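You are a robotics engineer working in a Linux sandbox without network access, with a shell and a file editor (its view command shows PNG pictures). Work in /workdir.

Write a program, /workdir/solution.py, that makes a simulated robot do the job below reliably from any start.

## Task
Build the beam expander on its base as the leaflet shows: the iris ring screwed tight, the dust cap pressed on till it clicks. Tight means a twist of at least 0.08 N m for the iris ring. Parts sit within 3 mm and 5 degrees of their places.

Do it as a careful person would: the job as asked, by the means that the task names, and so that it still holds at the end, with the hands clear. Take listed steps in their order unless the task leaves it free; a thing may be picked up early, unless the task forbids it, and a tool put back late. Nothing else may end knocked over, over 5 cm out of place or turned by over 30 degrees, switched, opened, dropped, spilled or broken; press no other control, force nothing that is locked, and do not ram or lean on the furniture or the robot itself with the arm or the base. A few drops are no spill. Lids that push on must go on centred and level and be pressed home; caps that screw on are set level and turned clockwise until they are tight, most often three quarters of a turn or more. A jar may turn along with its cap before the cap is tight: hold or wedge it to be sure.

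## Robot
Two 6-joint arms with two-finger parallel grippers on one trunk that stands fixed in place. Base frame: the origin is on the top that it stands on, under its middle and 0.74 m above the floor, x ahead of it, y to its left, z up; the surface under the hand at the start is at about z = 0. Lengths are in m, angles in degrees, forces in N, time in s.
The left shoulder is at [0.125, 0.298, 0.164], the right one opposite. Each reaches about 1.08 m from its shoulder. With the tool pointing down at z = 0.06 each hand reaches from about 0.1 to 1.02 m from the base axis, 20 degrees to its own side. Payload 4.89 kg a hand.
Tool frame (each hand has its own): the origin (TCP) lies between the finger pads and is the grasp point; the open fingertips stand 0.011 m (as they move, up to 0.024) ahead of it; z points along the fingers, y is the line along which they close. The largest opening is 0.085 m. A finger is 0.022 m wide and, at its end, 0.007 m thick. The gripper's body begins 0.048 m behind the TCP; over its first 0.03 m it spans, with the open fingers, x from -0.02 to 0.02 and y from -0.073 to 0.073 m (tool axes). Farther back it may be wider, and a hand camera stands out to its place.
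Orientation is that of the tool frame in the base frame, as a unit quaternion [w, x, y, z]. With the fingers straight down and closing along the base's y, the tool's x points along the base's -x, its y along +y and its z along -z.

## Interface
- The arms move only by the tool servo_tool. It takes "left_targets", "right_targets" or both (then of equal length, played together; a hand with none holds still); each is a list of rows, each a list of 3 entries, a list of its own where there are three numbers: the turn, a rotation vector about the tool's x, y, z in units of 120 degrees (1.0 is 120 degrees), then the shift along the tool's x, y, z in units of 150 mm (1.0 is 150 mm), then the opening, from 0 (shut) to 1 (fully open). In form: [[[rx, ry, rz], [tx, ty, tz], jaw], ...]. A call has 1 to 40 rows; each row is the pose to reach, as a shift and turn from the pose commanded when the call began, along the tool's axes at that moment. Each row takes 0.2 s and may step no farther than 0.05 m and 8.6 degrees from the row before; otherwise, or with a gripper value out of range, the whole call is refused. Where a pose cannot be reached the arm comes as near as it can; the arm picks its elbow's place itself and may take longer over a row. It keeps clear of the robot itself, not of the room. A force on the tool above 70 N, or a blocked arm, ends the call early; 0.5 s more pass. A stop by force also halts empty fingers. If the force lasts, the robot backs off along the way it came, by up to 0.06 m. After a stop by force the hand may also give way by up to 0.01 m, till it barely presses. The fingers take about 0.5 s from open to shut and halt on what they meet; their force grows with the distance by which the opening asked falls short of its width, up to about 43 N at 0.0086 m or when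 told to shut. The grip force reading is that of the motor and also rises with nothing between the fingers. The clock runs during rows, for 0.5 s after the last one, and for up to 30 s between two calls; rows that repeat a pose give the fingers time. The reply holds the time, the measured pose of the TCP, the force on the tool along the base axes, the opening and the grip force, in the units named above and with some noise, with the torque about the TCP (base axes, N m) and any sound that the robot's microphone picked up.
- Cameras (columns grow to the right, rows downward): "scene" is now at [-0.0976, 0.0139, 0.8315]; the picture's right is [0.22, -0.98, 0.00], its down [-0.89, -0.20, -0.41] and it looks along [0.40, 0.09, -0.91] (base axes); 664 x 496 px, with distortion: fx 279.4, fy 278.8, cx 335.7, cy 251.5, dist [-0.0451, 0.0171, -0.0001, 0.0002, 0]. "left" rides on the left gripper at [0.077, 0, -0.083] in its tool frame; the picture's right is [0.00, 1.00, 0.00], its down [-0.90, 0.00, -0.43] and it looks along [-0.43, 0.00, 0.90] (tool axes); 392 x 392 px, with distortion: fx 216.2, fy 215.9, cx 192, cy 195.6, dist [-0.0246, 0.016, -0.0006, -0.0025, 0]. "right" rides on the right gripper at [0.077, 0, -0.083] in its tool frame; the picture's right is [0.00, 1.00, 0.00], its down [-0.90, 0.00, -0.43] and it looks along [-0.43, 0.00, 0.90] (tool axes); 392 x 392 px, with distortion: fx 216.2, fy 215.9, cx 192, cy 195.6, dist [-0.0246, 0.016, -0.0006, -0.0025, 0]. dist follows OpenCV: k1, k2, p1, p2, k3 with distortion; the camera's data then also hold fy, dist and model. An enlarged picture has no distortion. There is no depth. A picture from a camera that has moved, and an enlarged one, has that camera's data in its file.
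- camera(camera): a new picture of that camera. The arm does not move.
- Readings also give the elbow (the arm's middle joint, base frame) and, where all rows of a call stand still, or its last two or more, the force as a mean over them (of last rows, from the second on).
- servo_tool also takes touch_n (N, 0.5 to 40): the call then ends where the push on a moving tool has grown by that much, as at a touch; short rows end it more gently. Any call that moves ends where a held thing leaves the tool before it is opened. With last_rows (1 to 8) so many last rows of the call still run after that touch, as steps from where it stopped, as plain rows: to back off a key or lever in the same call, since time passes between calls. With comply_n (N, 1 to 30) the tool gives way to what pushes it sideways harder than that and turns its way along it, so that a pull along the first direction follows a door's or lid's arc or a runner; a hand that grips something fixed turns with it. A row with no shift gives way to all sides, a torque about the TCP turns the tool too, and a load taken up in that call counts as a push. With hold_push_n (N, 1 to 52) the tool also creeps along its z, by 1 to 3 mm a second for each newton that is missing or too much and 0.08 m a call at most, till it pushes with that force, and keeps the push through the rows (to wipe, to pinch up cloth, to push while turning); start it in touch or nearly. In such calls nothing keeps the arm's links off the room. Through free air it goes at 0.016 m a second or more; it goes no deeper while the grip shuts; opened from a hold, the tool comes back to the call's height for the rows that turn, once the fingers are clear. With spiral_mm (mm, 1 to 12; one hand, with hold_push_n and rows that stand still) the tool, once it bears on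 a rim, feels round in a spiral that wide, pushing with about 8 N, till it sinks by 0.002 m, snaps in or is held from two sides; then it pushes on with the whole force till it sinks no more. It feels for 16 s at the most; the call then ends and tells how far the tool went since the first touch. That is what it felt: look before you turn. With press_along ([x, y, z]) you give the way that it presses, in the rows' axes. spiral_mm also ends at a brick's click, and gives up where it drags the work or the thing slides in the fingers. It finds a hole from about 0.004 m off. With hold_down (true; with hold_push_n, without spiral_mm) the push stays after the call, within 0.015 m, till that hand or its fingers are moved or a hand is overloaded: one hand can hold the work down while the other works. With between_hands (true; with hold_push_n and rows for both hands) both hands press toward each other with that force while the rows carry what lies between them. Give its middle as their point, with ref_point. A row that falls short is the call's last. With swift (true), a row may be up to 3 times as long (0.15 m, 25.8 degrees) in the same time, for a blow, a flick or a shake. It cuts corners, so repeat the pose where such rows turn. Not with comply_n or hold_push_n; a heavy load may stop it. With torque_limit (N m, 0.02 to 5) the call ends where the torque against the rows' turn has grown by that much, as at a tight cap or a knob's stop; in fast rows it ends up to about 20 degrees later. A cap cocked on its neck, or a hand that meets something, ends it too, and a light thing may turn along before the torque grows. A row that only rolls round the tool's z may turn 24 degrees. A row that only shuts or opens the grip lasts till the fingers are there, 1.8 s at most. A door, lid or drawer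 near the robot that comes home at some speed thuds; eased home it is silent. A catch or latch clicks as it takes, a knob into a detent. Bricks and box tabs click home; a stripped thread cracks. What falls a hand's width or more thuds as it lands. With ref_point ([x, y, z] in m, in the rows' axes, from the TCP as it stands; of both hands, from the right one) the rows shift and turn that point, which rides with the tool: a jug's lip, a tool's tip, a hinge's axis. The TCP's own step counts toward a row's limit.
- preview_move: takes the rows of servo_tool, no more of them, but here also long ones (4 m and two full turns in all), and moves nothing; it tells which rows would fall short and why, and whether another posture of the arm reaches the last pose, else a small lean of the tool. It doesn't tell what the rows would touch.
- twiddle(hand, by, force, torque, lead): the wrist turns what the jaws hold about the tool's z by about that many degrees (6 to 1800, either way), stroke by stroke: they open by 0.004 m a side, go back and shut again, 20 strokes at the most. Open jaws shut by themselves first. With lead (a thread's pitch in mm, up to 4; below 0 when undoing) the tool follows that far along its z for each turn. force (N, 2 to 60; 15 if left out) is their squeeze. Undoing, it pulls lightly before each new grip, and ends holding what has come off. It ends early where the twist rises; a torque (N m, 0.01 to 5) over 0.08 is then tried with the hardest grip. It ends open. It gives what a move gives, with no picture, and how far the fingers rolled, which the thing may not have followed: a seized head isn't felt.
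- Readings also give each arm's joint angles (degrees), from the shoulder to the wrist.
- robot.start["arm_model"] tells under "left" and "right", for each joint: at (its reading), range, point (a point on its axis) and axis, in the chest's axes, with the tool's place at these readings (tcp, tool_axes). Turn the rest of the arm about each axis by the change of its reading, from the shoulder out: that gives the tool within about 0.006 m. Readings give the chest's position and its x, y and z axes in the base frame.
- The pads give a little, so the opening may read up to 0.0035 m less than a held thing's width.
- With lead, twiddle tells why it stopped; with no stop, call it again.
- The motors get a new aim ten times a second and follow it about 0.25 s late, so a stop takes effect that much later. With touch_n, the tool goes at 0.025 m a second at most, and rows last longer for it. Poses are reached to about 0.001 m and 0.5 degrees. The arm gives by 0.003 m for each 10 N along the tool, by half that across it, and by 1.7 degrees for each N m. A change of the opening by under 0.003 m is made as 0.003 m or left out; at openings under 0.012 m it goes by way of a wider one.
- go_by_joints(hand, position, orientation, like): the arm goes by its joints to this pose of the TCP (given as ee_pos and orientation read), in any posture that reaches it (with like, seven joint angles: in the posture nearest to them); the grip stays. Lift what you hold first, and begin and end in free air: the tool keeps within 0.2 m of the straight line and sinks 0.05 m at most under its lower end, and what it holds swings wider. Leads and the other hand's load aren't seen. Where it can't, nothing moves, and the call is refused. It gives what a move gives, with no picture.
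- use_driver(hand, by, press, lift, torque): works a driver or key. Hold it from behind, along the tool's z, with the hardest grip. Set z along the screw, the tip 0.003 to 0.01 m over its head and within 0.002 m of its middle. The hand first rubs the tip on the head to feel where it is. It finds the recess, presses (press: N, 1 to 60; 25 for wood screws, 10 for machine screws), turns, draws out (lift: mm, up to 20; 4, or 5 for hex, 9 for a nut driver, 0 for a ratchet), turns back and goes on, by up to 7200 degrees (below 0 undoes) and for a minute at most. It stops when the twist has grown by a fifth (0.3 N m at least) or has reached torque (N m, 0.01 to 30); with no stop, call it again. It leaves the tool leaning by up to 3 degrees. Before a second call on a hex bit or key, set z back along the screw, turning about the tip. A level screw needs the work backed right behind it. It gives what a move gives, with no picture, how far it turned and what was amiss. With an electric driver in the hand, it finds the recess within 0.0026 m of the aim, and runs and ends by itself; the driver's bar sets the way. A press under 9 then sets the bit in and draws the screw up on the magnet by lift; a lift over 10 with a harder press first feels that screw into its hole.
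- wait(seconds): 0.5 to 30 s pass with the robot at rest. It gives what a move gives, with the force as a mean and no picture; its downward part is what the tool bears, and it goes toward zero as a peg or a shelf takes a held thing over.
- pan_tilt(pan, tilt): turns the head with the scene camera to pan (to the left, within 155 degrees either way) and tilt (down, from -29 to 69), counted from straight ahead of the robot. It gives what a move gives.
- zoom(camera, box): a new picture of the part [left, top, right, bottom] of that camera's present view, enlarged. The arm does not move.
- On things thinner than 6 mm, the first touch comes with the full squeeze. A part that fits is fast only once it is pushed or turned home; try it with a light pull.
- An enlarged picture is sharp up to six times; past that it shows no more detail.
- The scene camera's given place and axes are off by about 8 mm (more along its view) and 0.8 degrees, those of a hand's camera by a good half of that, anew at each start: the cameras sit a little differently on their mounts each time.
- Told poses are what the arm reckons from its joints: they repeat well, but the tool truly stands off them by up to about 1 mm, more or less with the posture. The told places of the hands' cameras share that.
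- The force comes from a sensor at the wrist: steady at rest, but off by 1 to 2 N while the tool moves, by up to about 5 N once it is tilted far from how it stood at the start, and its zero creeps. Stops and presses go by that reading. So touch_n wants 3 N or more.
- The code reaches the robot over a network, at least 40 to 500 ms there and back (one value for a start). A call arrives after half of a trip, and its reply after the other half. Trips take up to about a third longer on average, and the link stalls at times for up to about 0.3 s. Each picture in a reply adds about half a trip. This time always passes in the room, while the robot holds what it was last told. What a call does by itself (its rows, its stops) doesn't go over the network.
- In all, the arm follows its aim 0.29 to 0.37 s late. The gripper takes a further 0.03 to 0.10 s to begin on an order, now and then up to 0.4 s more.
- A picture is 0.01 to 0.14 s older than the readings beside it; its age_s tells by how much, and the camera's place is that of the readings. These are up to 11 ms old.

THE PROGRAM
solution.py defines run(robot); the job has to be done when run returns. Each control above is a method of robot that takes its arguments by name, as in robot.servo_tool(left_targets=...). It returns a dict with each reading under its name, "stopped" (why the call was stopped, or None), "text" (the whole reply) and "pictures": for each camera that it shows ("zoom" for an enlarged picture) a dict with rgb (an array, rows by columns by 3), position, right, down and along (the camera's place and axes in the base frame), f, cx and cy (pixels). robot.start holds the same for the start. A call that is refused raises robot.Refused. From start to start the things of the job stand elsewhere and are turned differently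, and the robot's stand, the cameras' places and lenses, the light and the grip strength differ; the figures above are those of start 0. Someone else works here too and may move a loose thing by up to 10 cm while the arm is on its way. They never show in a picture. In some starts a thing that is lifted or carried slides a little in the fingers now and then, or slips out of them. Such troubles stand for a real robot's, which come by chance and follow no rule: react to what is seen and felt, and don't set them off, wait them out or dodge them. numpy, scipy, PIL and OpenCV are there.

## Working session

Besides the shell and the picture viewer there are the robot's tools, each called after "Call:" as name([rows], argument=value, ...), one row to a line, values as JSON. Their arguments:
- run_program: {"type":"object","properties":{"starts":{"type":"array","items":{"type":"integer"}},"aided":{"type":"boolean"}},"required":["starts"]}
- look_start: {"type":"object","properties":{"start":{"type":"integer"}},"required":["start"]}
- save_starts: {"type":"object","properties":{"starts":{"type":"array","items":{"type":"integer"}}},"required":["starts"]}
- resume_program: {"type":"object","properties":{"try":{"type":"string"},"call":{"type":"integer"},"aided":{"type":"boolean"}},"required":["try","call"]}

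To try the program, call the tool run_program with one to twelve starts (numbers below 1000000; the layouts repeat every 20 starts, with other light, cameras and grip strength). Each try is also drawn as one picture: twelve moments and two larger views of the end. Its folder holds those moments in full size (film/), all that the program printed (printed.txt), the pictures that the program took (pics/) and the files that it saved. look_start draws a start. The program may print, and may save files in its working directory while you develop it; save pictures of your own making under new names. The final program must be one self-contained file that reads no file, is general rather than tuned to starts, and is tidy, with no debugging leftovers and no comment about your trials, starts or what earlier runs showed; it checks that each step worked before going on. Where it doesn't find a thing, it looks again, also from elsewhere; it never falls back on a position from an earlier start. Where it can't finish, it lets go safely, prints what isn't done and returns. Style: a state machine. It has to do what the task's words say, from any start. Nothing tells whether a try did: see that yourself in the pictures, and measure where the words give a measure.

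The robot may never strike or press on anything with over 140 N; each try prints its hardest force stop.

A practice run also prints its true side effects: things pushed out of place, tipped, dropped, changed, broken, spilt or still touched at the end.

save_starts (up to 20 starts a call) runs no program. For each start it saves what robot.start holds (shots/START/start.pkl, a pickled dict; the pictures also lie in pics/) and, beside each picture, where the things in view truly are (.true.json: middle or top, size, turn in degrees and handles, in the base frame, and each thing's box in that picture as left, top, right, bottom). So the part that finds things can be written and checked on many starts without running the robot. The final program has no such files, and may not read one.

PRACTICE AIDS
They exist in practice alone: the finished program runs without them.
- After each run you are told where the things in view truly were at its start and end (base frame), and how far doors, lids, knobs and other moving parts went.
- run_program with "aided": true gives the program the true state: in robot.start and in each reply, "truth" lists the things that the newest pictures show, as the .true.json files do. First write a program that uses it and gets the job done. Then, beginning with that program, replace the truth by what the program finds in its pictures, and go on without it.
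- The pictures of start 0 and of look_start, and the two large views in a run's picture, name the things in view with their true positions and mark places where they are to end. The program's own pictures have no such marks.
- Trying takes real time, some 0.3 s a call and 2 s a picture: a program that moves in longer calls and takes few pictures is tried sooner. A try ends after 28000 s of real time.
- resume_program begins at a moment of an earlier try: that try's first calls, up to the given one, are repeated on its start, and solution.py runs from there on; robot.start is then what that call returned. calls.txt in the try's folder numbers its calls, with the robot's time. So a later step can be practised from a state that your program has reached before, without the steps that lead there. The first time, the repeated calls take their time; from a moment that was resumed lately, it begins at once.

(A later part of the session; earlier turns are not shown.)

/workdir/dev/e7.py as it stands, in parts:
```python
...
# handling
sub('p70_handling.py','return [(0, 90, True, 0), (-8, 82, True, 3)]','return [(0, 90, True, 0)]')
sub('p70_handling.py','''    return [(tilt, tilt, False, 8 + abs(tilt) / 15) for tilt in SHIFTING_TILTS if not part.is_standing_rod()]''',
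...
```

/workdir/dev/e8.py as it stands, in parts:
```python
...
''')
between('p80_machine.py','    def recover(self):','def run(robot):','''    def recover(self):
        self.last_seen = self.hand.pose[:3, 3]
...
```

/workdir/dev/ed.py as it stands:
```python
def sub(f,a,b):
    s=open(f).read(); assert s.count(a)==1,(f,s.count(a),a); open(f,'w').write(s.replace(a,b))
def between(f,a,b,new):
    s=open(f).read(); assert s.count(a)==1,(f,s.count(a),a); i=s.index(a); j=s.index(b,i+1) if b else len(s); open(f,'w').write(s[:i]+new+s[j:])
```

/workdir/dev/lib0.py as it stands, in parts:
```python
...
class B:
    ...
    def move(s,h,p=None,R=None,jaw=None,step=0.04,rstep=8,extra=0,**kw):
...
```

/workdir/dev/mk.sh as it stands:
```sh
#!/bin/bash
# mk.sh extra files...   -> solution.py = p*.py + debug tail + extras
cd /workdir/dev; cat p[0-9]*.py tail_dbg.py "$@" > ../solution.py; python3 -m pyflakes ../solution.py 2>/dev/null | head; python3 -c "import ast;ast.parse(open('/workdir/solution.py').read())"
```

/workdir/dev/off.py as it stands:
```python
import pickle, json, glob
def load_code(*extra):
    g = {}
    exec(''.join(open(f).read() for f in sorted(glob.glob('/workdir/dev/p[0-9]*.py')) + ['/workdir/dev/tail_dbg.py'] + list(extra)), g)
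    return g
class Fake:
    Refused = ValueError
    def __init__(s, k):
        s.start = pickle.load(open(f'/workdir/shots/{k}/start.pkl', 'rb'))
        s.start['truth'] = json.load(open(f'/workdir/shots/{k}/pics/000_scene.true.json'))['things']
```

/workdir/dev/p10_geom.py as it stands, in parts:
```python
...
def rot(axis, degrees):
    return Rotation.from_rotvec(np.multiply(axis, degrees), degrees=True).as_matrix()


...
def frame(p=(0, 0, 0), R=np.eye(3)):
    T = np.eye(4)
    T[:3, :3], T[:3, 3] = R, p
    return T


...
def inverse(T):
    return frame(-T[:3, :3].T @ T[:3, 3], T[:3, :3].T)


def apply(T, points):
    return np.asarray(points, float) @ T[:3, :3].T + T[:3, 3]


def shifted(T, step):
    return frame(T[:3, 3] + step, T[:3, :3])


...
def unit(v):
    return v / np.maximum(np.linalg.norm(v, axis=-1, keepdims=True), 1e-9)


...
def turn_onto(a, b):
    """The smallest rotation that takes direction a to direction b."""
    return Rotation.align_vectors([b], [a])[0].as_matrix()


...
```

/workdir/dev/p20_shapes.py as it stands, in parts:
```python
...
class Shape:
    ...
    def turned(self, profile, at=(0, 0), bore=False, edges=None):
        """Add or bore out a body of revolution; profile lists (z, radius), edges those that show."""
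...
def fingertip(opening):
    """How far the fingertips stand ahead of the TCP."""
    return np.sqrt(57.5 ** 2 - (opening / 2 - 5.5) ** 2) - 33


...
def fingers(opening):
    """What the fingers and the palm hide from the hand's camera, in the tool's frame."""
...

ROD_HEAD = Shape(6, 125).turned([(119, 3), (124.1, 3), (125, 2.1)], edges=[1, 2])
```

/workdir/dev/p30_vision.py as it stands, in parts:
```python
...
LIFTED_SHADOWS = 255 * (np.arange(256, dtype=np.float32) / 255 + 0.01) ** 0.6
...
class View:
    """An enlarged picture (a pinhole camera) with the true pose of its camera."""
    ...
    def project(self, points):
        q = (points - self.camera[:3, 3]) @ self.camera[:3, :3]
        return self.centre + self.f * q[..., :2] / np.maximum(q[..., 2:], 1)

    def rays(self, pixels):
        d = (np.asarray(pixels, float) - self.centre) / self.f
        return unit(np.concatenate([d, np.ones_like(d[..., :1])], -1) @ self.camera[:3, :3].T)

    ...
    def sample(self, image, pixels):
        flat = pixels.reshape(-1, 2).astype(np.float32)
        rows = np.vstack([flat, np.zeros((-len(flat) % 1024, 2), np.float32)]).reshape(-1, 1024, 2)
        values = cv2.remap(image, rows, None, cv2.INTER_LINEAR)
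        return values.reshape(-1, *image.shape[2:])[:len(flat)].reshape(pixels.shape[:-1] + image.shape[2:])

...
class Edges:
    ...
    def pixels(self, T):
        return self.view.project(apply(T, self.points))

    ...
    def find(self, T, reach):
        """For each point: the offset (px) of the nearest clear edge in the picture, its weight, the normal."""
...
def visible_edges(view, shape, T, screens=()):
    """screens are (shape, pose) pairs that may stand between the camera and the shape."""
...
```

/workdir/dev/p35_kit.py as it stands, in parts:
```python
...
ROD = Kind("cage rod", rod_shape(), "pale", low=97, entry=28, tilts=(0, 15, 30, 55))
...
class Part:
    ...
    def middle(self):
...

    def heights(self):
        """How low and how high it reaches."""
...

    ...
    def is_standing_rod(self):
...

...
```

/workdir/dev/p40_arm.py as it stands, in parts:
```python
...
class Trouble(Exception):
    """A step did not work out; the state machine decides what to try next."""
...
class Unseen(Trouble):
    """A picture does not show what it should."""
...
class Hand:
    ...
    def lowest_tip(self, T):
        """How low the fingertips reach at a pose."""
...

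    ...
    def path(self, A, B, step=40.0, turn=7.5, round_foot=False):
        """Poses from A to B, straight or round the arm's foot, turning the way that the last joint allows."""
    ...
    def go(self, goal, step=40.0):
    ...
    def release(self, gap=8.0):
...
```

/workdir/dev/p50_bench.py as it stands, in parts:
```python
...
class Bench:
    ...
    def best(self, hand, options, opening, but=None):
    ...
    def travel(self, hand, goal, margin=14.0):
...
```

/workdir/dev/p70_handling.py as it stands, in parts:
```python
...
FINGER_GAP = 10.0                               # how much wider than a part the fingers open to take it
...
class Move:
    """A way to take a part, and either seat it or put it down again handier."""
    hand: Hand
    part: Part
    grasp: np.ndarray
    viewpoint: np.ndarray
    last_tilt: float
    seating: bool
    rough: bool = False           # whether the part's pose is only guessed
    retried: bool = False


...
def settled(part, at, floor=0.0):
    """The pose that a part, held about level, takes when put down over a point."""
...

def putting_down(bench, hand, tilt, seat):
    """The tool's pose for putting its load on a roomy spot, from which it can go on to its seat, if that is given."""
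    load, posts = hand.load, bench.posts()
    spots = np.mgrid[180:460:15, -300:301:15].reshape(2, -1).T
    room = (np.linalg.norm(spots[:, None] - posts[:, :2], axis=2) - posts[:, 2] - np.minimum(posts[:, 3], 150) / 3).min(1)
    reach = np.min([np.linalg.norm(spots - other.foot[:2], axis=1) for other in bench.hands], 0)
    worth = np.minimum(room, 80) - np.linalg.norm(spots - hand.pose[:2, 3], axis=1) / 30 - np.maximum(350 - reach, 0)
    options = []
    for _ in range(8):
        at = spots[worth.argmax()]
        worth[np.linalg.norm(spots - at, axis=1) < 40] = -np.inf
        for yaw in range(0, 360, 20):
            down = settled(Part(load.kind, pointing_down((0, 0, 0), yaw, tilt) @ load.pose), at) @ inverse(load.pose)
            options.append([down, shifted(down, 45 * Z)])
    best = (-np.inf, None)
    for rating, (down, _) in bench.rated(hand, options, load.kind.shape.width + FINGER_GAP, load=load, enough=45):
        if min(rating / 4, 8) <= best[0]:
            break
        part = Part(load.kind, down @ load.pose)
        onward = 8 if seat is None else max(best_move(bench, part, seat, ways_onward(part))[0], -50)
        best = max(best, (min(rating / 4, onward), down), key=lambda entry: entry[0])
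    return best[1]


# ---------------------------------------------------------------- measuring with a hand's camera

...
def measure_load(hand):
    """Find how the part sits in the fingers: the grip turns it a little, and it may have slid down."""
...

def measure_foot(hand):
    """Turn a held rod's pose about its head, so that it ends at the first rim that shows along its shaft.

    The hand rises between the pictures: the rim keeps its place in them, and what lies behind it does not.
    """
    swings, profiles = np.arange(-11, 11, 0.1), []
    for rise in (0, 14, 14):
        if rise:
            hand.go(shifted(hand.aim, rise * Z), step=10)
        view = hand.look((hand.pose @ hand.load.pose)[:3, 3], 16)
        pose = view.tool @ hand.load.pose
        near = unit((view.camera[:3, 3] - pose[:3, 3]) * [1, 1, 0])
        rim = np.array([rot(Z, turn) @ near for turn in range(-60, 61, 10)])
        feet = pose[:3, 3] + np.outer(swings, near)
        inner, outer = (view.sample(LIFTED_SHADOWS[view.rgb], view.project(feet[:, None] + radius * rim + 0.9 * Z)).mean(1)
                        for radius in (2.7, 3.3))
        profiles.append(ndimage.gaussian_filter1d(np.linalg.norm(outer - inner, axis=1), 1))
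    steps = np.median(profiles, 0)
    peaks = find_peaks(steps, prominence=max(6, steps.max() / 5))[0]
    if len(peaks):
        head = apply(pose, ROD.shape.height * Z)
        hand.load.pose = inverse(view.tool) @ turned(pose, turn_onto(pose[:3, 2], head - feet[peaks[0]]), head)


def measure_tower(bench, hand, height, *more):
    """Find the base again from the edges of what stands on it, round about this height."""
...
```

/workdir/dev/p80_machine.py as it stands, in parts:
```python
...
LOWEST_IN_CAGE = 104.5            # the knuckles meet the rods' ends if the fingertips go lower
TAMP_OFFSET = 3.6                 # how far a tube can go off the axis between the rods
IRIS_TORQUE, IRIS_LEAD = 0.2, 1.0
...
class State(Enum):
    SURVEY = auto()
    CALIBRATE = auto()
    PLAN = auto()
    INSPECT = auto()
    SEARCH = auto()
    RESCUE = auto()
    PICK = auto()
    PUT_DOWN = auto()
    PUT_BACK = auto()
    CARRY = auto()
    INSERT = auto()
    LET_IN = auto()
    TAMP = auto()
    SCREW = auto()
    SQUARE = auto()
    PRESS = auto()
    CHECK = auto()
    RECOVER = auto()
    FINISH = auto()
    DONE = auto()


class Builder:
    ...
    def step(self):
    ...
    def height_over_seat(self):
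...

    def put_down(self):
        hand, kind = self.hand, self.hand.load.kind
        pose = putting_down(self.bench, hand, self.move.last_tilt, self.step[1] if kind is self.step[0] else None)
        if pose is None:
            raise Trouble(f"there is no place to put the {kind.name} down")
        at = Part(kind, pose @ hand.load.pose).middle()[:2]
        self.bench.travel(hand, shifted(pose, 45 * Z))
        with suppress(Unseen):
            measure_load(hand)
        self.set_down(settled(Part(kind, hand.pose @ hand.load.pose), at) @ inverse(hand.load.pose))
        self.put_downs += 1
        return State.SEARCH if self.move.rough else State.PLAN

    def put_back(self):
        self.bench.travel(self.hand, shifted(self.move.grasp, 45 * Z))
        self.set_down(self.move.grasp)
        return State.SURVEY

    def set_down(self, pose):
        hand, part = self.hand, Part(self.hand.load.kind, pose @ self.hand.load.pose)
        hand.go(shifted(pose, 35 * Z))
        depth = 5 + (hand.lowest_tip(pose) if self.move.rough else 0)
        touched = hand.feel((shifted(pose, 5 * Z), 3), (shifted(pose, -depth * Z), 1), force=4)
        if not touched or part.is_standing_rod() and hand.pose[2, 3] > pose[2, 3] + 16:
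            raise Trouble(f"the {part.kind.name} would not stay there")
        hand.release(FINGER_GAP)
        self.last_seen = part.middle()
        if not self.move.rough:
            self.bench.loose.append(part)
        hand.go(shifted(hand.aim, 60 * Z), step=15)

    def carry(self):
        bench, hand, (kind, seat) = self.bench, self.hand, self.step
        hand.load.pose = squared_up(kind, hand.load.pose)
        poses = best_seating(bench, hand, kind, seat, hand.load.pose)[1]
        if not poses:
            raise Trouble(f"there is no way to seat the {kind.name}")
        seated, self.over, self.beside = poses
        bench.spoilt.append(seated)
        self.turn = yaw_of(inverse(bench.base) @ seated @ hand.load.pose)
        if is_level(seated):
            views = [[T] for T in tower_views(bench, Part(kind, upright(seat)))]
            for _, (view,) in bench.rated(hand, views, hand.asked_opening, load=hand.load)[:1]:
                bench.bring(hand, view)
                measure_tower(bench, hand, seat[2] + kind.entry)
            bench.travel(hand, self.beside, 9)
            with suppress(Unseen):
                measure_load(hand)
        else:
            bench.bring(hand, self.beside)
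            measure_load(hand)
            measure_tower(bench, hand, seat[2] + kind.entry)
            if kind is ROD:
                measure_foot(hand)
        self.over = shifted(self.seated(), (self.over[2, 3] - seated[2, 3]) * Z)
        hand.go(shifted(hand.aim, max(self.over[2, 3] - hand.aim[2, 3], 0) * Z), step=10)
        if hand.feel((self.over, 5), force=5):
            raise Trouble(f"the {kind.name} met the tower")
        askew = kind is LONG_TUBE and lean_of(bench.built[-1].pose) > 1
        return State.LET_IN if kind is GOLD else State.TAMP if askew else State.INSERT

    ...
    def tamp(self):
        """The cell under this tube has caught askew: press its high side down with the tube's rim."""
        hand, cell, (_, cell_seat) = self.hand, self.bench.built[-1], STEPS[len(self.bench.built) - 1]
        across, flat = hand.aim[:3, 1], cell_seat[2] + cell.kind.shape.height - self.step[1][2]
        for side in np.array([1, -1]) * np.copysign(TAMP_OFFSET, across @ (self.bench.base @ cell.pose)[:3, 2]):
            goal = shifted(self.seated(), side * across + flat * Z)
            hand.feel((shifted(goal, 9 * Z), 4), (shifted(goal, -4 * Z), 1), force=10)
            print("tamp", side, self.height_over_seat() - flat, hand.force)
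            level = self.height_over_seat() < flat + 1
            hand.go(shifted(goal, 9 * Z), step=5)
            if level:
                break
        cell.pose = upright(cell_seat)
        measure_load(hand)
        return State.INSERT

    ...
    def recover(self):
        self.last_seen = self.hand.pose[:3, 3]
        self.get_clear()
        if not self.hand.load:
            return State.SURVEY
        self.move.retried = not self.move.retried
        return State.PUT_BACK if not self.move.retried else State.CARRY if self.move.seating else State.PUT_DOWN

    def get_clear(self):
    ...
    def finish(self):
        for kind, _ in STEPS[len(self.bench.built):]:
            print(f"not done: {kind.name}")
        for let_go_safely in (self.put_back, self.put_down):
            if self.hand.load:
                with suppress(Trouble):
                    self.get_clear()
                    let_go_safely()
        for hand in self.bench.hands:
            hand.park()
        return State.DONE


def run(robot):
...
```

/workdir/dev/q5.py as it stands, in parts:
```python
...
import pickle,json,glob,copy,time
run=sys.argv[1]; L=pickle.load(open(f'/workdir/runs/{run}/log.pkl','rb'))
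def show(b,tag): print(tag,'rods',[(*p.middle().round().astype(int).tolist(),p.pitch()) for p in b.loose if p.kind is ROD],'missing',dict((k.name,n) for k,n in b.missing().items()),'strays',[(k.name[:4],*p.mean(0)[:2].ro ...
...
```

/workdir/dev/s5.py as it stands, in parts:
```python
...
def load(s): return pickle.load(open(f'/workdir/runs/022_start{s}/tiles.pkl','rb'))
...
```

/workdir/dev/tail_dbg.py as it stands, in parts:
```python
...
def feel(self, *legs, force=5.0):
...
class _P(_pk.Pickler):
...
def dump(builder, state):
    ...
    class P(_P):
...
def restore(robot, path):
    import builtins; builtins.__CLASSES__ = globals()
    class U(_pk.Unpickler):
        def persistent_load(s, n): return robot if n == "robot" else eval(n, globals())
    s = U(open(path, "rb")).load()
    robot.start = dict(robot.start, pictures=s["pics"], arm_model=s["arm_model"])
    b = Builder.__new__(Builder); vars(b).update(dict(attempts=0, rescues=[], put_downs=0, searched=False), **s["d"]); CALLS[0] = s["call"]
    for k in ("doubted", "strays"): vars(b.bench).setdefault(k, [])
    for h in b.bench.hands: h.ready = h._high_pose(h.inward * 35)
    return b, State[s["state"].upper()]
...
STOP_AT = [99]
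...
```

View /workdir/pics/a66.jpg

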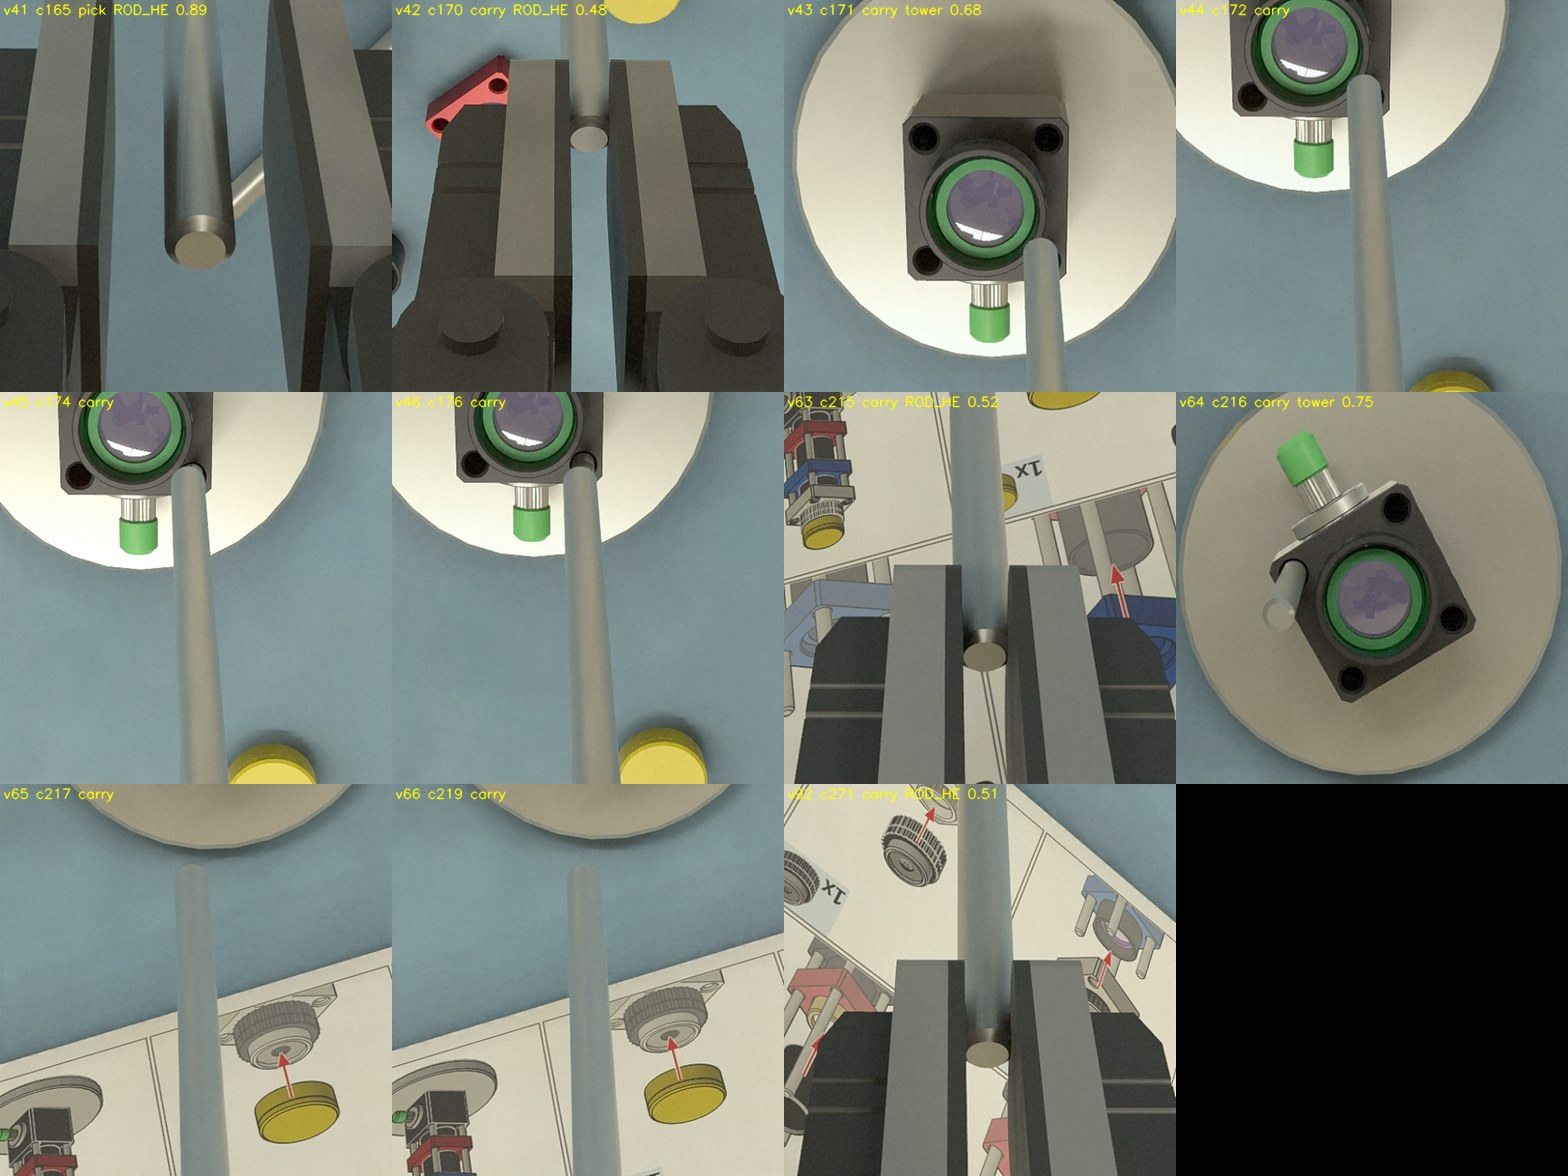

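```bash
cd /workdir/dev; cat > q9.py <<'E'
from q1 import *
run='046_start66'
L=pickle.load(open(f'/workdir/runs/{run}/log.pkl','rb'))
def V(i):
    l=L[i]; return View(dict(rgb=l['rgb'],f=l['f'],cx=l['centre'][0],cy=l['centre'][1]),inverse(l['tool'])@l['camera'],np.eye(4)),l
for a,b,foot_row in ((42,44,76),(63,65,864-784)):
    (va,l),(vb,_)=V(a),V(b)
    head=apply(inverse(l['tool'])@l['fits']['ROD_HEAD'][1],125*Z); c=va.camera[:3,3]
    print('head in tool',head,'cam',c,'f',va.f,vb.f,va.size,vb.size)
    s=vb.size[0]/392
    col=(1364-1176 if b==44 else 191)
    ray=vb.rays([[col*s,(foot_row+8)*s]])[0]
    for dz in (0,-4,-8,-12,-16,-20):
        d=unit(head-c); h=head+d*dz/d[2]
        # foot on ray at distance 125 from h
        t=np.linspace(150,330,2000); P=c+t[:,None]*ray; k=np.abs(np.linalg.norm(P-h,axis=1)-125).argmin(); f=P[k]
        T=frame(f,turn_onto(Z,h-f))
        sc=[]
        for v in (va,vb):
            e=visible_edges(v,ROD.shape,T,[(fingers(l['opening']),np.eye(4))])
            off,w,n=e.find(T,4); side=np.sign(n[:,0])*np.sign(e.pixels(T)[:,0]-v.project(apply(T,np.outer(e.points[:,2],Z)))[:,0])
            m=(w>.1)&(abs(n[:,0])>.9)&(abs(e.tangents[:,2])>.9)
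            o=off*side
            L_,R_=m&(e.pixels(T)[:,0]<v.project(apply(T,np.outer(e.points[:,2],Z)))[:,0]),m&(e.pixels(T)[:,0]>v.project(apply(T,np.outer(e.points[:,2],Z)))[:,0])
            sc.append((round(float(np.median(o[L_])+np.median(o[R_])),2),int(m.sum())))
        print(dz,'head',h.round(1),'foot',f.round(1),'swing',np.degrees(np.arctan2((f-h)[0],(f-h)[2])).round(1),'excess width px',sc)
E
python3 q9.py
```

```text
head in tool [ 1.49 -0.01 18.98] cam [ 77.85  -3.77 -84.59] f 1109.6 1277.9 [392 392] [392 392]
0 head [ 1.5 -0.  19. ] foot [ 24.1  -2.1 141.9] swing 10.4 excess width px [(-0.77, 5), (-2.26, 55)]
-4 head [ 4.4 -0.2 15. ] foot [ 25.   -2.1 138.3] swing 9.5 excess width px [(-2.47, 5), (-3.43, 54)]
-8 head [ 7.4 -0.3 11. ] foot [ 25.9  -2.1 134.6] swing 8.5 excess width px [(-4.12, 4), (-4.87, 56)]
-12 head [10.3 -0.4  7. ] foot [ 26.7  -2.1 130.9] swing 7.5 excess width px [(-6.65, 10), (-5.34, 57)]
-16 head [13.3 -0.6  3. ] foot [ 27.6  -2.2 127.2] swing 6.6 excess width px [(-5.71, 12), (-7.19, 56)]
-20 head [16.2 -0.7 -1. ] foot [ 28.5  -2.2 123.4] swing 5.6 excess width px [(-8.0, 10), (-7.04, 54)]
head in tool [ 1.45 -0.05 19.9 ] cam [ 77.85  -3.77 -84.59] f 1277.9 1281.1 [392 392] [392 392]
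0 head [ 1.4 -0.1 19.9] foot [ 23.7  -1.5 142.9] swing 10.2 excess width px [(-0.74, 19), (-0.99, 55)]
-4 head [ 4.4 -0.2 15.9] foot [ 24.5  -1.5 139.3] swing 9.3 excess width px [(-2.49, 19), (-2.13, 57)]
-8 head [ 7.3 -0.3 11.9] foot [ 25.4  -1.6 135.6] swing 8.3 excess width px [(-4.09, 19), (-3.42, 57)]
-12 head [10.2 -0.5  7.9] foot [ 26.3  -1.6 131.8] swing 7.4 excess width px [(-5.97, 24), (-4.38, 55)]
-16 head [13.1 -0.6  3.9] foot [ 27.2  -1.7 128.1] swing 6.5 excess width px [(-7.0, 25), (-5.21, 55)]
-20 head [16.1 -0.8 -0.1] foot [ 28.1  -1.7 124.3] swing 5.5 excess width px [(-5.29, 24), (-6.37, 57)]
```

```bash
cd /workdir/dev; cat > q10.py <<'E'
from q1 import *
import glob,os
for d in sorted(glob.glob('/workdir/runs/04[2-6]_start*')):
    if not os.path.exists(d+'/log.pkl'): continue
    L=pickle.load(open(d+'/log.pkl','rb')); out=[]
    for i,l in enumerate(L):
        if l['state']=='carry' and 'ROD_HEAD' in l['fits'] and i+4<len(L) and all(not L[i+k]['fits'] and L[i+k]['state']=='carry' for k in (2,3,4)):
            held=inverse(l['tool'])@l['fits']['ROD_HEAD'][1]; res=[]
            for R in (11,30):
                swings,profiles=np.arange(-R,R,.1),[]
                for m in L[i+2:i+5]:
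                    view=View(dict(rgb=m['rgb'],f=m['f'],cx=m['centre'][0],cy=m['centre'][1]),m['camera'],m['tool'])
                    pose = view.tool @ held
                    near = unit((view.camera[:3, 3] - pose[:3, 3]) * [1, 1, 0])
                    rim = np.array([rot(Z, turn) @ near for turn in range(-60, 61, 10)])
                    feet = pose[:3, 3] + np.outer(swings, near)
                    inner, outer = (view.sample(LIFTED_SHADOWS[view.rgb], view.project(feet[:, None] + radius * rim + 0.9 * Z)).mean(1) for radius in (2.7, 3.3))
                    profiles.append(ndimage.gaussian_filter1d(np.linalg.norm(outer - inner, axis=1), 1))
                steps = np.median(profiles, 0)
                peaks = find_peaks(steps, prominence=max(6, steps.max() / 5))[0]
                res.append(f'{swings[peaks[0]]:.1f}' if len(peaks) else '-')
            out.append(res[0] if res[0]==res[1] else '<'+'|'.join(res)+'>')
            out[-1]+=f'({apply(held,125*Z)[2]:.0f})' if apply(held,125*Z)[2]>0 else ''
    print(os.path.basename(d),*out)
E
python3 q10.py
```

```text
042_start54
043_start48 0.2 -0.1
043_start50 -0.3 -0.6 0.1
043_start55 0.3 0.1 0.1
043_start57 0.3 0.1 0.3 0.2
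044_start50
045_start56 0.1 <-0.0|0.0> 0.1 0.1
045_start58 0.2 0.3 0.1 <-0.0|0.0>
045_start59 1.0 0.1 0.9 0.5
045_start60 -0.3 -0.2 <-0.0|0.0> <-0.0|0.0>
045_start61 0.1 <-0.0|0.0> -0.2 -0.1
045_start62 0.1 0.1 <-0.0|29.3> -0.1(1)
046_start63 0.1 0.2 -0.1 0.2(18)
046_start64 <-0.0|0.0> 0.5 0.8 <-|7.8>
046_start65 -0.2 <-0.0|0.0> 0.1
046_start66 0.1 <-|8.3>(19) <-|20.0>(20) -(20) <-|-21.4>(19) <-|24.8>(20) -0.1
046_start67 <-0.0|0.0> -0.2 <-0.0|0.0> 0.2
046_start68 -0.3 -0.2(0) -0.5 0.2
```

```bash
cd /workdir/dev; cat > q10.py <<'E'
from q1 import *
import glob,os
def meas(ms,held,R,arc,red,frac,floor=6):
    swings,profiles=np.arange(-R,R,.1),[]
    for m in ms:
        view=View(dict(rgb=m['rgb'],f=m['f'],cx=m['centre'][0],cy=m['centre'][1]),m['camera'],m['tool'])
        pose = view.tool @ held
        near = unit(view.tool[:3,0]*[1,1,0]); near*=np.sign(near@(view.camera[:3, 3] - pose[:3, 3]))
        if red=='old': near = unit((view.camera[:3, 3] - pose[:3, 3]) * [1, 1, 0])
        rim = np.array([rot(Z, turn) @ near for turn in np.linspace(-arc, arc, 13)])
        feet = pose[:3, 3] + np.outer(swings, near)
        inner, outer = (view.sample(LIFTED_SHADOWS[view.rgb], view.project(feet[:, None] + radius * rim + 0.9 * Z)) for radius in (2.7, 3.3))
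        d=outer-inner
        d=np.median(d,1) if red=='med' else d.mean(1)
        profiles.append(ndimage.gaussian_filter1d(np.linalg.norm(d, axis=1), 1))
    steps = np.median(profiles, 0)
    peaks = find_peaks(steps, prominence=max(floor, steps.max() / frac))[0]
    return (swings[peaks[0]] if len(peaks) else np.nan),swings,steps
cases=[]
for d in sorted(glob.glob('/workdir/runs/0[34][0-9]_start*')):
    if not os.path.exists(d+'/log.pkl'): continue
    L=pickle.load(open(d+'/log.pkl','rb'))
    for i,l in enumerate(L):
        if l['state']=='carry' and 'ROD_HEAD' in l.get('fits',{}) and i+4<len(L) and all(not L[i+k]['fits'] and L[i+k]['state']=='carry' for k in (2,3,4)):
            cases.append((os.path.basename(d),i,L[i+2:i+5],inverse(l['tool'])@l['fits']['ROD_HEAD'][1]))
pickle.dump(cases,open('/tmp/feet.pkl','wb'))
print(len(cases))
for name,i,ms,held in cases:
    r=[meas(ms,held,11,60,'old',5)[0],meas(ms,held,32,60,'mean',5)[0],meas(ms,held,32,40,'mean',5)[0],meas(ms,held,32,45,'med',5)[0],meas(ms,held,32,30,'med',8,4)[0]]
    if not np.ptp(r)<.45 or abs(r[0])>1.5: print(name,i,np.round(r,1),round(apply(held,125*Z)[2]))
E
python3 q10.py
```

```text
107
035_start25 5 [-2.3 -2.3 -2.3 -2.3 -2.3] -5
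036_start40 51 [-0.1 -0.1  3.2 30.3 -0.1] -4
036_start40 61 [-0.   0.   0.  30.6  0. ] -3
036_start40 76 [-8.6 24.5 24.5 24.4 24.4] 0
036_start40 97 [-1.9 25.  25.  25.  24.9] -2
036_start40 125 [-0.3 25.1 25.1 25.1 25. ] -4
036_start41 47 [-0.1 30.1 30.1 30.  30. ] -4
036_start41 67 [ 0.3  0.4 18.1 20.6  0.1] 1
036_start41 77 [ 2.6 13.1 13.1 13.1 13.1] -1
036_start41 88 [ 0.6 14.2 14.2 14.2 14.2] -2
036_start41 113 [ 0.4  8.2  8.2 23.5  8.2] -5
036_start42 69 [  2.2   2.3   7.   24.1 -27.8] -5
036_start42 98 [ 0.3 -7.   4.6  4.6  4.6] -5
036_start42 131 [ -1.7 -28.   23.9  23.9   7.6] -5
036_start42 144 [ -4.8 -28.1   0.3 -26.4   7.4] -5
036_start42 173 [ -3.4 -28.2 -28.2 -27.9 -28.1] -5
036_start46 86 [-0.   0.  20.8 24.6 24.6] -5
036_start46 99 [-0.   0.1 24.9 24.8 20.7] -5
039_start47 43 [ 0.1  0.1 30.8 30.8  0.1] -3
039_start47 53 [-0.  30.3 30.3 30.3 30.2] -3
039_start50 42 [-0.  27.4 29.7 29.6 25.5] -3
039_start50 56 [ 0.1  0.1  0.  25.2  0.1] -2
040_start48 44 [ 0.1  0.1  0.1 30.6  0.1] -3
040_start48 56 [-0.   0.  30.2 30.2  0. ] -3
040_start50 64 [-0.3 -0.3 -0.3 30.8 -0.4] -3
040_start52 47 [-0.  19.  19.  19.1 17.1] -3
040_start52 60 [ 0.1 31.  31.  31.  30.9] -3
043_start48 46 [-0.1 -0.1 -0.1 30.8 -0.1] -3
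043_start50 40 [-0.6 30.3 30.3 30.2 26.1] -4
043_start50 50 [ 0.1  0.1  1.6 30.9  1.4] -3
043_start55 42 [ 0.1 30.7 30.7 30.6 30.6] -4
043_start55 52 [ 0.1 31.1 31.1 31.1 31. ] -2
043_start57 43 [0.1 0.1 0.2 0.3 0.6] -4
043_start57 59 [0.2 0.2 0.2 nan 0.2] -4
045_start56 43 [-0.  27.1 31.  31.  30.9] -3
045_start56 59 [ 0.1 30.7 30.6 30.6 30.6] -4
045_start58 40 [ 0.3  0.3 27.1 30.5  0.3] -3
045_start58 56 [-0.   0.   0.  30.6  0. ] -4
045_start59 48 [ 0.9  0.9 28.3 31.4  0.9] -3
045_start59 56 [ 0.5 31.3 31.3 31.3 31.3] -4
045_start60 55 [-0.2 -0.2 -0.2 30.7 -0.2] -4
045_start60 63 [-0.   0.   0.  31.4  0. ] -3
045_start60 71 [-0.   0.   0.  31.2  0. ] -3
045_start61 56 [-0.1 -0.1 29.7 29.6 -0.1] -4
045_start62 48 [-0.  29.2 29.2 29.1 29.1] -4
045_start62 56 [ -0.1 -25.9 -26.   -0.1  -0.1] 1
046_start63 54 [ 0.2  0.2  2.1 31.6  0.3] -4
046_start63 62 [-0.1 31.2 31.2 31.2 31.1] -3
046_start64 43 [ 0.5 30.6 30.6 30.6 30.5] -2
046_start64 59 [ nan 21.4 21.3 30.5  0.6] -3
046_start65 40 [-0.  30.1 30.1 30.   2.5] -4
046_start65 48 [ 0.1 29.9 30.  29.9 29.8] -3
046_start66 42 [ nan  5.7  9.4 22.4 20.7] 19
046_start66 63 [ nan 22.8 22.8 22.8 22.7] 20
046_start66 92 [  nan -22.8  30.9  30.8  30.8] 20
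046_start66 100 [  nan -29.2 -26.6  23.5  23.3] 19
046_start66 106 [ nan 22.4 23.5 22.4 22.3] 20
046_start66 130 [ -0.1 -23.  -23.   -0.1  -0.1] 0
046_start67 41 [-0.2 -0.2 -0.2 31.2 -0.2] -3
046_start67 57 [ 0.2 20.6 20.8 31.4 20.5] -2
046_start68 32 [ -0.3 -23.  -23.  -23.  -23.1] 0
046_start68 40 [ -0.2 -22.9 -22.9 -22.9 -22.9] 0
046_start68 48 [ -0.5 -23.5 -23.5 -23.6 -23.6] -1
046_start68 56 [ 0.2 30.1 30.1 30.1 17.6] -4
```

```bash
cd /workdir/dev; mkdir -p old/v47 && cp p[0-9]*.py old/v47/; python3 - <<'E'
from ed import *
f='p70_handling.py'
sub(f,'''    retried: bool = False
''','''    failures: int = 0
''')
sub(f,'''def putting_down(bench, hand, tilt, seat):
    """The tool's pose for putting its load on a roomy spot, from which it can go on to its seat, if that is given."""
    load, posts = hand.load, bench.posts()
''','''def putting_down(bench, hand, load, tilt, seat):
    """The tool's pose for putting a load on a roomy spot, from which it can go on to its seat, if that is given."""
    posts = bench.posts()
''')
sub(f,'''        best = max(best, (min(rating / 4, onward), down), key=lambda entry: entry[0])
    return best[1]
''','''        best = max(best, (min(rating / 4, onward), down), key=lambda entry: entry[0])
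    if best[1] is None:
        raise Trouble(f"there is no place to put the {load.kind.name} down")
    return best[1]
''')
sub(f,'''def measure_foot(hand):
''','''def hangs_low(load):
    """Whether a rod has slid down till only its last few millimetres are between the pads."""
    return load.is_standing_rod() and apply(load.pose, ROD.shape.height * Z)[2] > fingertip(ROD.shape.width) - 15


def measure_foot(hand):
''')
sub(f,'''        hand.load.pose = inverse(view.tool) @ turned(pose, turn_onto(pose[:3, 2], head - feet[peaks[0]]), head)
''','''        hand.load.pose = inverse(view.tool) @ turned(pose, turn_onto(pose[:3, 2], head - feet[peaks[0]]), head)
    elif hangs_low(hand.load):
        raise Unseen("the rod has slid and swung in the fingers")
''')
f='p80_machine.py'
sub(f,'''    PUT_BACK = auto()
''','''    PUT_BACK = auto()
    LAY_DOWN = auto()
''')
sub(f,'''TAMP_OFFSET = 3.6 ''','''LAYING_TILT = 55
TAMP_OFFSET = 3.6 ''')
between(f,'    def put_down(self):','    def carry(self):','''    def put_down(self):
        hand, kind = self.hand, self.hand.load.kind
        pose = putting_down(self.bench, hand, hand.load, self.move.last_tilt, self.step[1] if kind is self.step[0] else None)
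        at = Part(kind, pose @ hand.load.pose).middle()[:2]
        self.bench.travel(hand, shifted(pose, 45 * Z))
        with suppress(Unseen):
            measure_load(hand)
        self.set_down(settled(Part(kind, hand.pose @ hand.load.pose), at) @ inverse(hand.load.pose))
        self.put_downs += 1
        return State.SEARCH if self.move.rough else State.PLAN

    def put_back(self):
        load, was = self.hand.load, self.move.part
        pose = settled(Part(load.kind, self.move.grasp @ load.pose), was.middle()[:2], was.heights()[0]) @ inverse(load.pose)
        self.bench.travel(self.hand, shifted(pose, 45 * Z))
        self.set_down(pose)
        return State.SURVEY

    def set_down(self, pose):
        hand, part = self.hand, Part(self.hand.load.kind, pose @ self.hand.load.pose)
        hand.go(shifted(pose, 35 * Z))
        depth = 5 + (hand.lowest_tip(pose) if self.move.rough else 0)
        touched = hand.feel((shifted(pose, 5 * Z), 3), (shifted(pose, -depth * Z), 1), force=4)
        if not touched or part.is_standing_rod() and hand.pose[2, 3] > pose[2, 3] + 16:
            raise Trouble(f"the {part.kind.name} would not stay there")
        if not self.move.rough:
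            self.bench.loose.append(part)
        self.leave(part)

    def lay_down(self):
        """Tip over a rod that hangs badly: once its foot is on the table, it turns between the pads."""
        hand = self.hand
        lying = Part(ROD, turned(hand.load.pose, rot(Y, 90 - LAYING_TILT), 15 * Z))
        pose = putting_down(self.bench, hand, lying, LAYING_TILT, self.step[1])
        pose = shifted(pose, -hand.lowest_tip(pose) * Z)
        self.bench.travel(hand, shifted(pose, 125 * Z))
        hand.feel((shifted(pose, 8 * Z), 4), (shifted(pose, -3 * Z), 1), force=8)
        self.leave(Part(ROD, pose @ lying.pose))
        return State.SEARCH

    def leave(self, part):
        self.hand.release(FINGER_GAP)
        self.last_seen = part.middle()
        self.hand.go(shifted(self.hand.aim, 60 * Z), step=15)

''')
sub(f,'''            print("tamp", side, self.height_over_seat() - flat, hand.force)
''','')
sub(f,'''        self.move.retried = not self.move.retried
        return State.PUT_BACK if not self.move.retried else State.CARRY if self.move.seating else State.PUT_DOWN
''','''        self.move.failures += 1
        if self.move.part.is_standing_rod() and (self.move.failures > 2 or hangs_low(self.hand.load)):
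            return State.LAY_DOWN
        if self.move.failures % 2 == 0:
            return State.PUT_BACK
        return State.CARRY if self.move.seating else State.PUT_DOWN
''')
E
grep -n "hangs_low\|is_standing_rod" p*.py
```

```text
p35_kit.py:72:    def is_standing_rod(self):
p50_bench.py:95:                self.loose = [part for part in self.loose if not (part.is_standing_rod() and part.heights()[0] > 2)]
p70_handling.py:87:    return [(tilt, tilt, False, cost + abs(tilt) * per_degree) for tilt in SHIFTING_TILTS if not part.is_standing_rod()]
p70_handling.py:190:    if part.is_standing_rod():
p70_handling.py:208:    standing_rod = Part(kind, hand.pose @ hand.load.pose).is_standing_rod()
p70_handling.py:221:def hangs_low(load):
p70_handling.py:223:    return load.is_standing_rod() and apply(load.pose, ROD.shape.height * Z)[2] > fingertip(ROD.shape.width) - 15
p70_handling.py:248:    elif hangs_low(hand.load):
p80_machine.py:262:        if not touched or part.is_standing_rod() and hand.pose[2, 3] > pose[2, 3] + 16:
p80_machine.py:440:        if self.move.part.is_standing_rod() and (self.move.failures > 2 or hangs_low(self.hand.load)):
```

```bash
cd /workdir/dev; python3 - <<'E'
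from ed import *
f='p70_handling.py'
between(f,'def hangs_low(load):','def measure_foot','''def hangs_low(hand):
    """Whether a rod has slid down till only its last few millimetres are between the pads."""
    part = Part(hand.load.kind, hand.pose @ hand.load.pose)
    return part.is_standing_rod() and part.heights()[1] < hand.lowest_tip(hand.pose) + 15


''')
sub(f,'elif hangs_low(hand.load):','elif hangs_low(hand):')
f='p80_machine.py'
sub(f,'hangs_low(self.hand.load)','hangs_low(self.hand)')
sub(f,'LAYING_TILT = 55\n','')
between(f,'    def lay_down(self):','    def leave(self','''    def lay_down(self):
        """Tip over a rod that hangs badly: once its foot is on the table, it turns between the pads."""
        hand, tilt = self.hand, self.move.last_tilt
        lean = -50 if tilt else 50
        lying = Part(ROD, turned(hand.load.pose, rot(Y, np.sign(lean) * 90 - lean), 15 * Z))
        pose = putting_down(self.bench, hand, lying, tilt + lean, self.step[1])
        pose = shifted(pose, -hand.lowest_tip(pose) * Z)
        rod = Part(ROD, pose @ lying.pose)
        self.bench.travel(hand, shifted(pose, 125 * Z - 40 * rod.pose[:3, 2]))
        hand.feel((shifted(pose, 8 * Z), 4), (shifted(pose, -3 * Z), 1), force=8)
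        self.leave(rod)
        return State.SEARCH

''')
sub(f,'''        for let_go_safely in (self.put_back, self.put_down):
            if self.hand.load:
                with suppress(Trouble):
                    self.get_clear()
                    let_go_safely()
''','''        if self.hand.load:
            with suppress(Trouble):
                self.get_clear()
                self.put_back()
        if self.hand.load:
            with suppress(Trouble):
                self.get_clear()
                self.lay_down() if self.move.part.is_standing_rod() else self.put_down()
''')
sub('tail_dbg.py','''    for k in ("doubted", "strays")''','''    if b.move: vars(b.move).setdefault("failures", 0)
    for k in ("doubted", "strays")''')
E
cat > r.py <<'E'
RESUME="/workdir/runs/046_start66/state168.pkl"
STOP_AT[0] = 4
E
./mk.sh r.py
```

```text
(no output)
```

Call:
resume_program(try="runs/046_start66", call=168)

```text
start 66: the program ran to its end; ended at 541 s after 78 calls; force stops 0; side effects: none; picture: runs/048_start66/film.png
truly, at the start (base frame, m): fibre port base middle [0.357, -0.059, 0.027], turned -164.0 degrees; cage rod middle [0.272, 0.25, 0.067], turned -75.0 degrees; cage rod middle [0.281, 0.217, 0.067], turned -75.0 degrees; cage rod middle [0.29, 0.184, 0.067], turned -75.0 degrees; cage rod middle [0.299, 0.151, 0.067], turned -75.0 degrees; short lens tube middle [0.095, 0.219, 0.008], turned 137.0 degrees; red cage plate middle [0.161, -0.103, 0.006], turned 55.0 degrees; gold waveplate cell middle [0.279, -0.372, 0.007], turned 162.0 degrees; long lens tube middle [0.344, -0.373, 0.015], turned -153.0 degrees; blue cage plate middle [0.177, -0.031, 0.006], turned 15.0 degrees; purple lens cell middle [0.285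, -0.241, 0.007], turned -13.0 degrees; short lens tube middle [0.073, -0.07, 0.008], turned -76.0 degrees; silver end plate middle [0.463, 0.249, 0.01], turned -131.0 degrees; iris ring middle [0.33, -0.294, 0.011], turned -15.0 degrees; dust cap middle [0.239, -0.139, 0.007], turned 81.0 degrees; expander leaflet middle [0.555, -0.061, 0.133], turned -87.0 degrees
truly, at the end (base frame, m): fibre port base middle [0.357, -0.059, 0.027], turned -164.0 degrees; cage rod middle [0.347, -0.078, 0.089], turned -134.0 degrees; cage rod middle [0.37, 0.12, 0.003], turned 173.0 degrees; cage rod middle [0.376, -0.069, 0.089], turned -45.0 degrees; cage rod middle [0.302, 0.046, 0.003], turned 71.0 degrees; green lens cell middle [0.357, -0.059, 0.056], turned 34.0 degrees; short lens tube middle [0.357, -0.059, 0.062], turned 92.0 degrees; red cage plate middle [0.161, -0.103, 0.006], turned 55.0 degrees; gold waveplate cell middle [0.279, -0.372, 0.007], turned 162.0 degrees; long lens tube middle [0.344, -0.373, 0.015], turned -153.0 degrees; blue cage plate middle [0.177, -0.031, 0.006], turned 15.0 degrees; purple lens cell middle [0.285, -0.241, 0.007], turned -13.0 degrees; short lens tube middle [0.073, -0.07, 0.008], turned -76.0 degrees; silver end plate middle [0.463, 0.249, 0.01], turned -131.0 degrees; iris ring middle [0.33, -0.294, 0.011], turned -15.0 degrees; dust cap middle [0.239, -0.139, 0.007], turned 81.0 degrees
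the cage rod does not go in
calls 246 looks 31 MB 175 cpu 6
```

```bash
cd /workdir/dev; grep -v "servo_tool | stopped\|tower moved" ../runs/048_start66/trace.txt | cut -c1-220
```

```text
[168 t366] CARRY 3 cage rod left
[170 t374]     load moved [ -0.02   0.09 -21.66] [-0.  0. -0.] mid in tool [ 1.81  0.02 81.37]
[176 t378]     foot moved [ 3.39 -0.21 -0.06]
[178 t381]     feel False to goal [ 0.39  0.15 -0.18] F [ 0.5 -0.7 -0.3]
[178 t381] INSERT 3 cage rod left
[180 t393]     feel False to goal [ 0.49 -0.45  0.32] F [ 0.9 -0.9 -0.7]
[182 t396]     load moved [-0.   -0.03 -0.02] [ 0. -0. -0.] mid in tool [ 3.51 -0.11 81.36]
[184 t402]     feel False to goal [ 0.46 -0.77  0.43] F [ 0.4 -0.8  0.4]
[186 t404]     load moved [-0.  0. -0.] [0. 0. 0.] mid in tool [ 3.51 -0.11 81.37]
[188 t410]     feel False to goal [ 0.31 -0.55  0.38] F [ 0.8 -0.5 -0.3]
[190 t413]     load moved [ 0.01  0.01 -0.03] [-0.  0. -0.] mid in tool [ 3.5 -0.1 81.4]
[192 t419]     feel False to goal [ 0.51 -0.3   0.56] F [ 0.3 -0.7  0. ]
[194 t422]     load moved [ 0. -0. -0.] [ 0. -0. -0.] mid in tool [ 3.5  -0.11 81.4 ]
[196 t428]     feel False to goal [ 0.4  -0.33  0.05] F [ 0.8 -0.6 -0.5]
[198 t431]     load moved [ 0.   -0.01  0.  ] [ 0. -0. -0.] mid in tool [ 3.5  -0.12 81.4 ]
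[200 t437]     feel False to goal [ 0.63 -0.28 -0.  ] F [ 0.2 -1.1  0.2]
[202 t440]     load moved [ 0.01 -0.25  4.56] [ 0. -0. -0.] mid in tool [ 3.35 -0.34 76.84]
[204 t446]     feel False to goal [ 0.26 -0.59  0.33] F [ 1.2 -0.4  0. ]
[206 t449]     load moved [-0.    0.25 -4.59] [-0. -0. -0.] mid in tool [ 3.49 -0.12 81.43]
[208 t455]     feel False to goal [ 0.25 -0.4   0.38] F [ 0.5 -0.6  0.5]
[210 t458]     load moved [-0.01 -0.15  2.49] [-0.  0.  0.] mid in tool [ 3.42 -0.26 78.94]
[211 t458]   TROUBLE Trouble('the cage rod does not go in') at [373.2 -68.7 201.8]
[211 t458] RECOVER 3 cage rod left
[213 t462] LAY_DOWN 3 cage rod left
[216 t477]     feel False to goal [-0.55  0.82  2.81] F [ 1.9 -1.6  6.1]
[218 t481] SEARCH 3 cage rod left
[221 t490]     loose [('cage', 289, 183, 66, 0), ('iris', 332, -293, 11, 0), ('blue', 177, -31, 6, 0), ('red', 162, -103, 6, 0), ('gold', 282, -371, 7, 0), ('dust', 240, -140, 7, 0), ('cage', 370, 122, 3, 90), ('short', 
[221 t490] PLAN 3 cage rod left
[221 t490]     move left [288.51 183.13  66.5 ] pitch 0 yaw -29 tilt 15 15 seat cpu 2.4
[221 t490] PICK 3 cage rod left
[225 t500]     feel False to goal [ 0.02 -0.44 -0.46] F [ 0.  -0.4  1.4]
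[229 t505] CARRY 3 cage rod left
[231 t511]     load moved [-0.   -0.03 -0.01] [-0. -0. -0.] mid in tool [-11.06  -0.03  59.71]
[237 t514]     foot moved [-0.39  0.03 -0.1 ]
[239 t518]     feel False to goal [0.51 0.36 0.09] F [-0.2 -0.5  0.5]
[239 t518] INSERT 3 cage rod left
[240 t526]     feel True to goal [ 0.21 -0.34 30.19] F [-0.3 -0.3 -0.7]
[241 t526]     load moved [ 0.01 -0.02 -0.01] [-0. -0. -0.] mid in tool [-11.26  -0.03  59.67]
[242 t534]     feel True to goal [-0.4   0.5   3.99] F [-0.2 -0.7  1.1]
[244 t539] CHECK 3 cage rod left
[246 t540]     seated 0.84 {'ROD': 0.84}
[246 t540] PLAN 4 cage rod left
```

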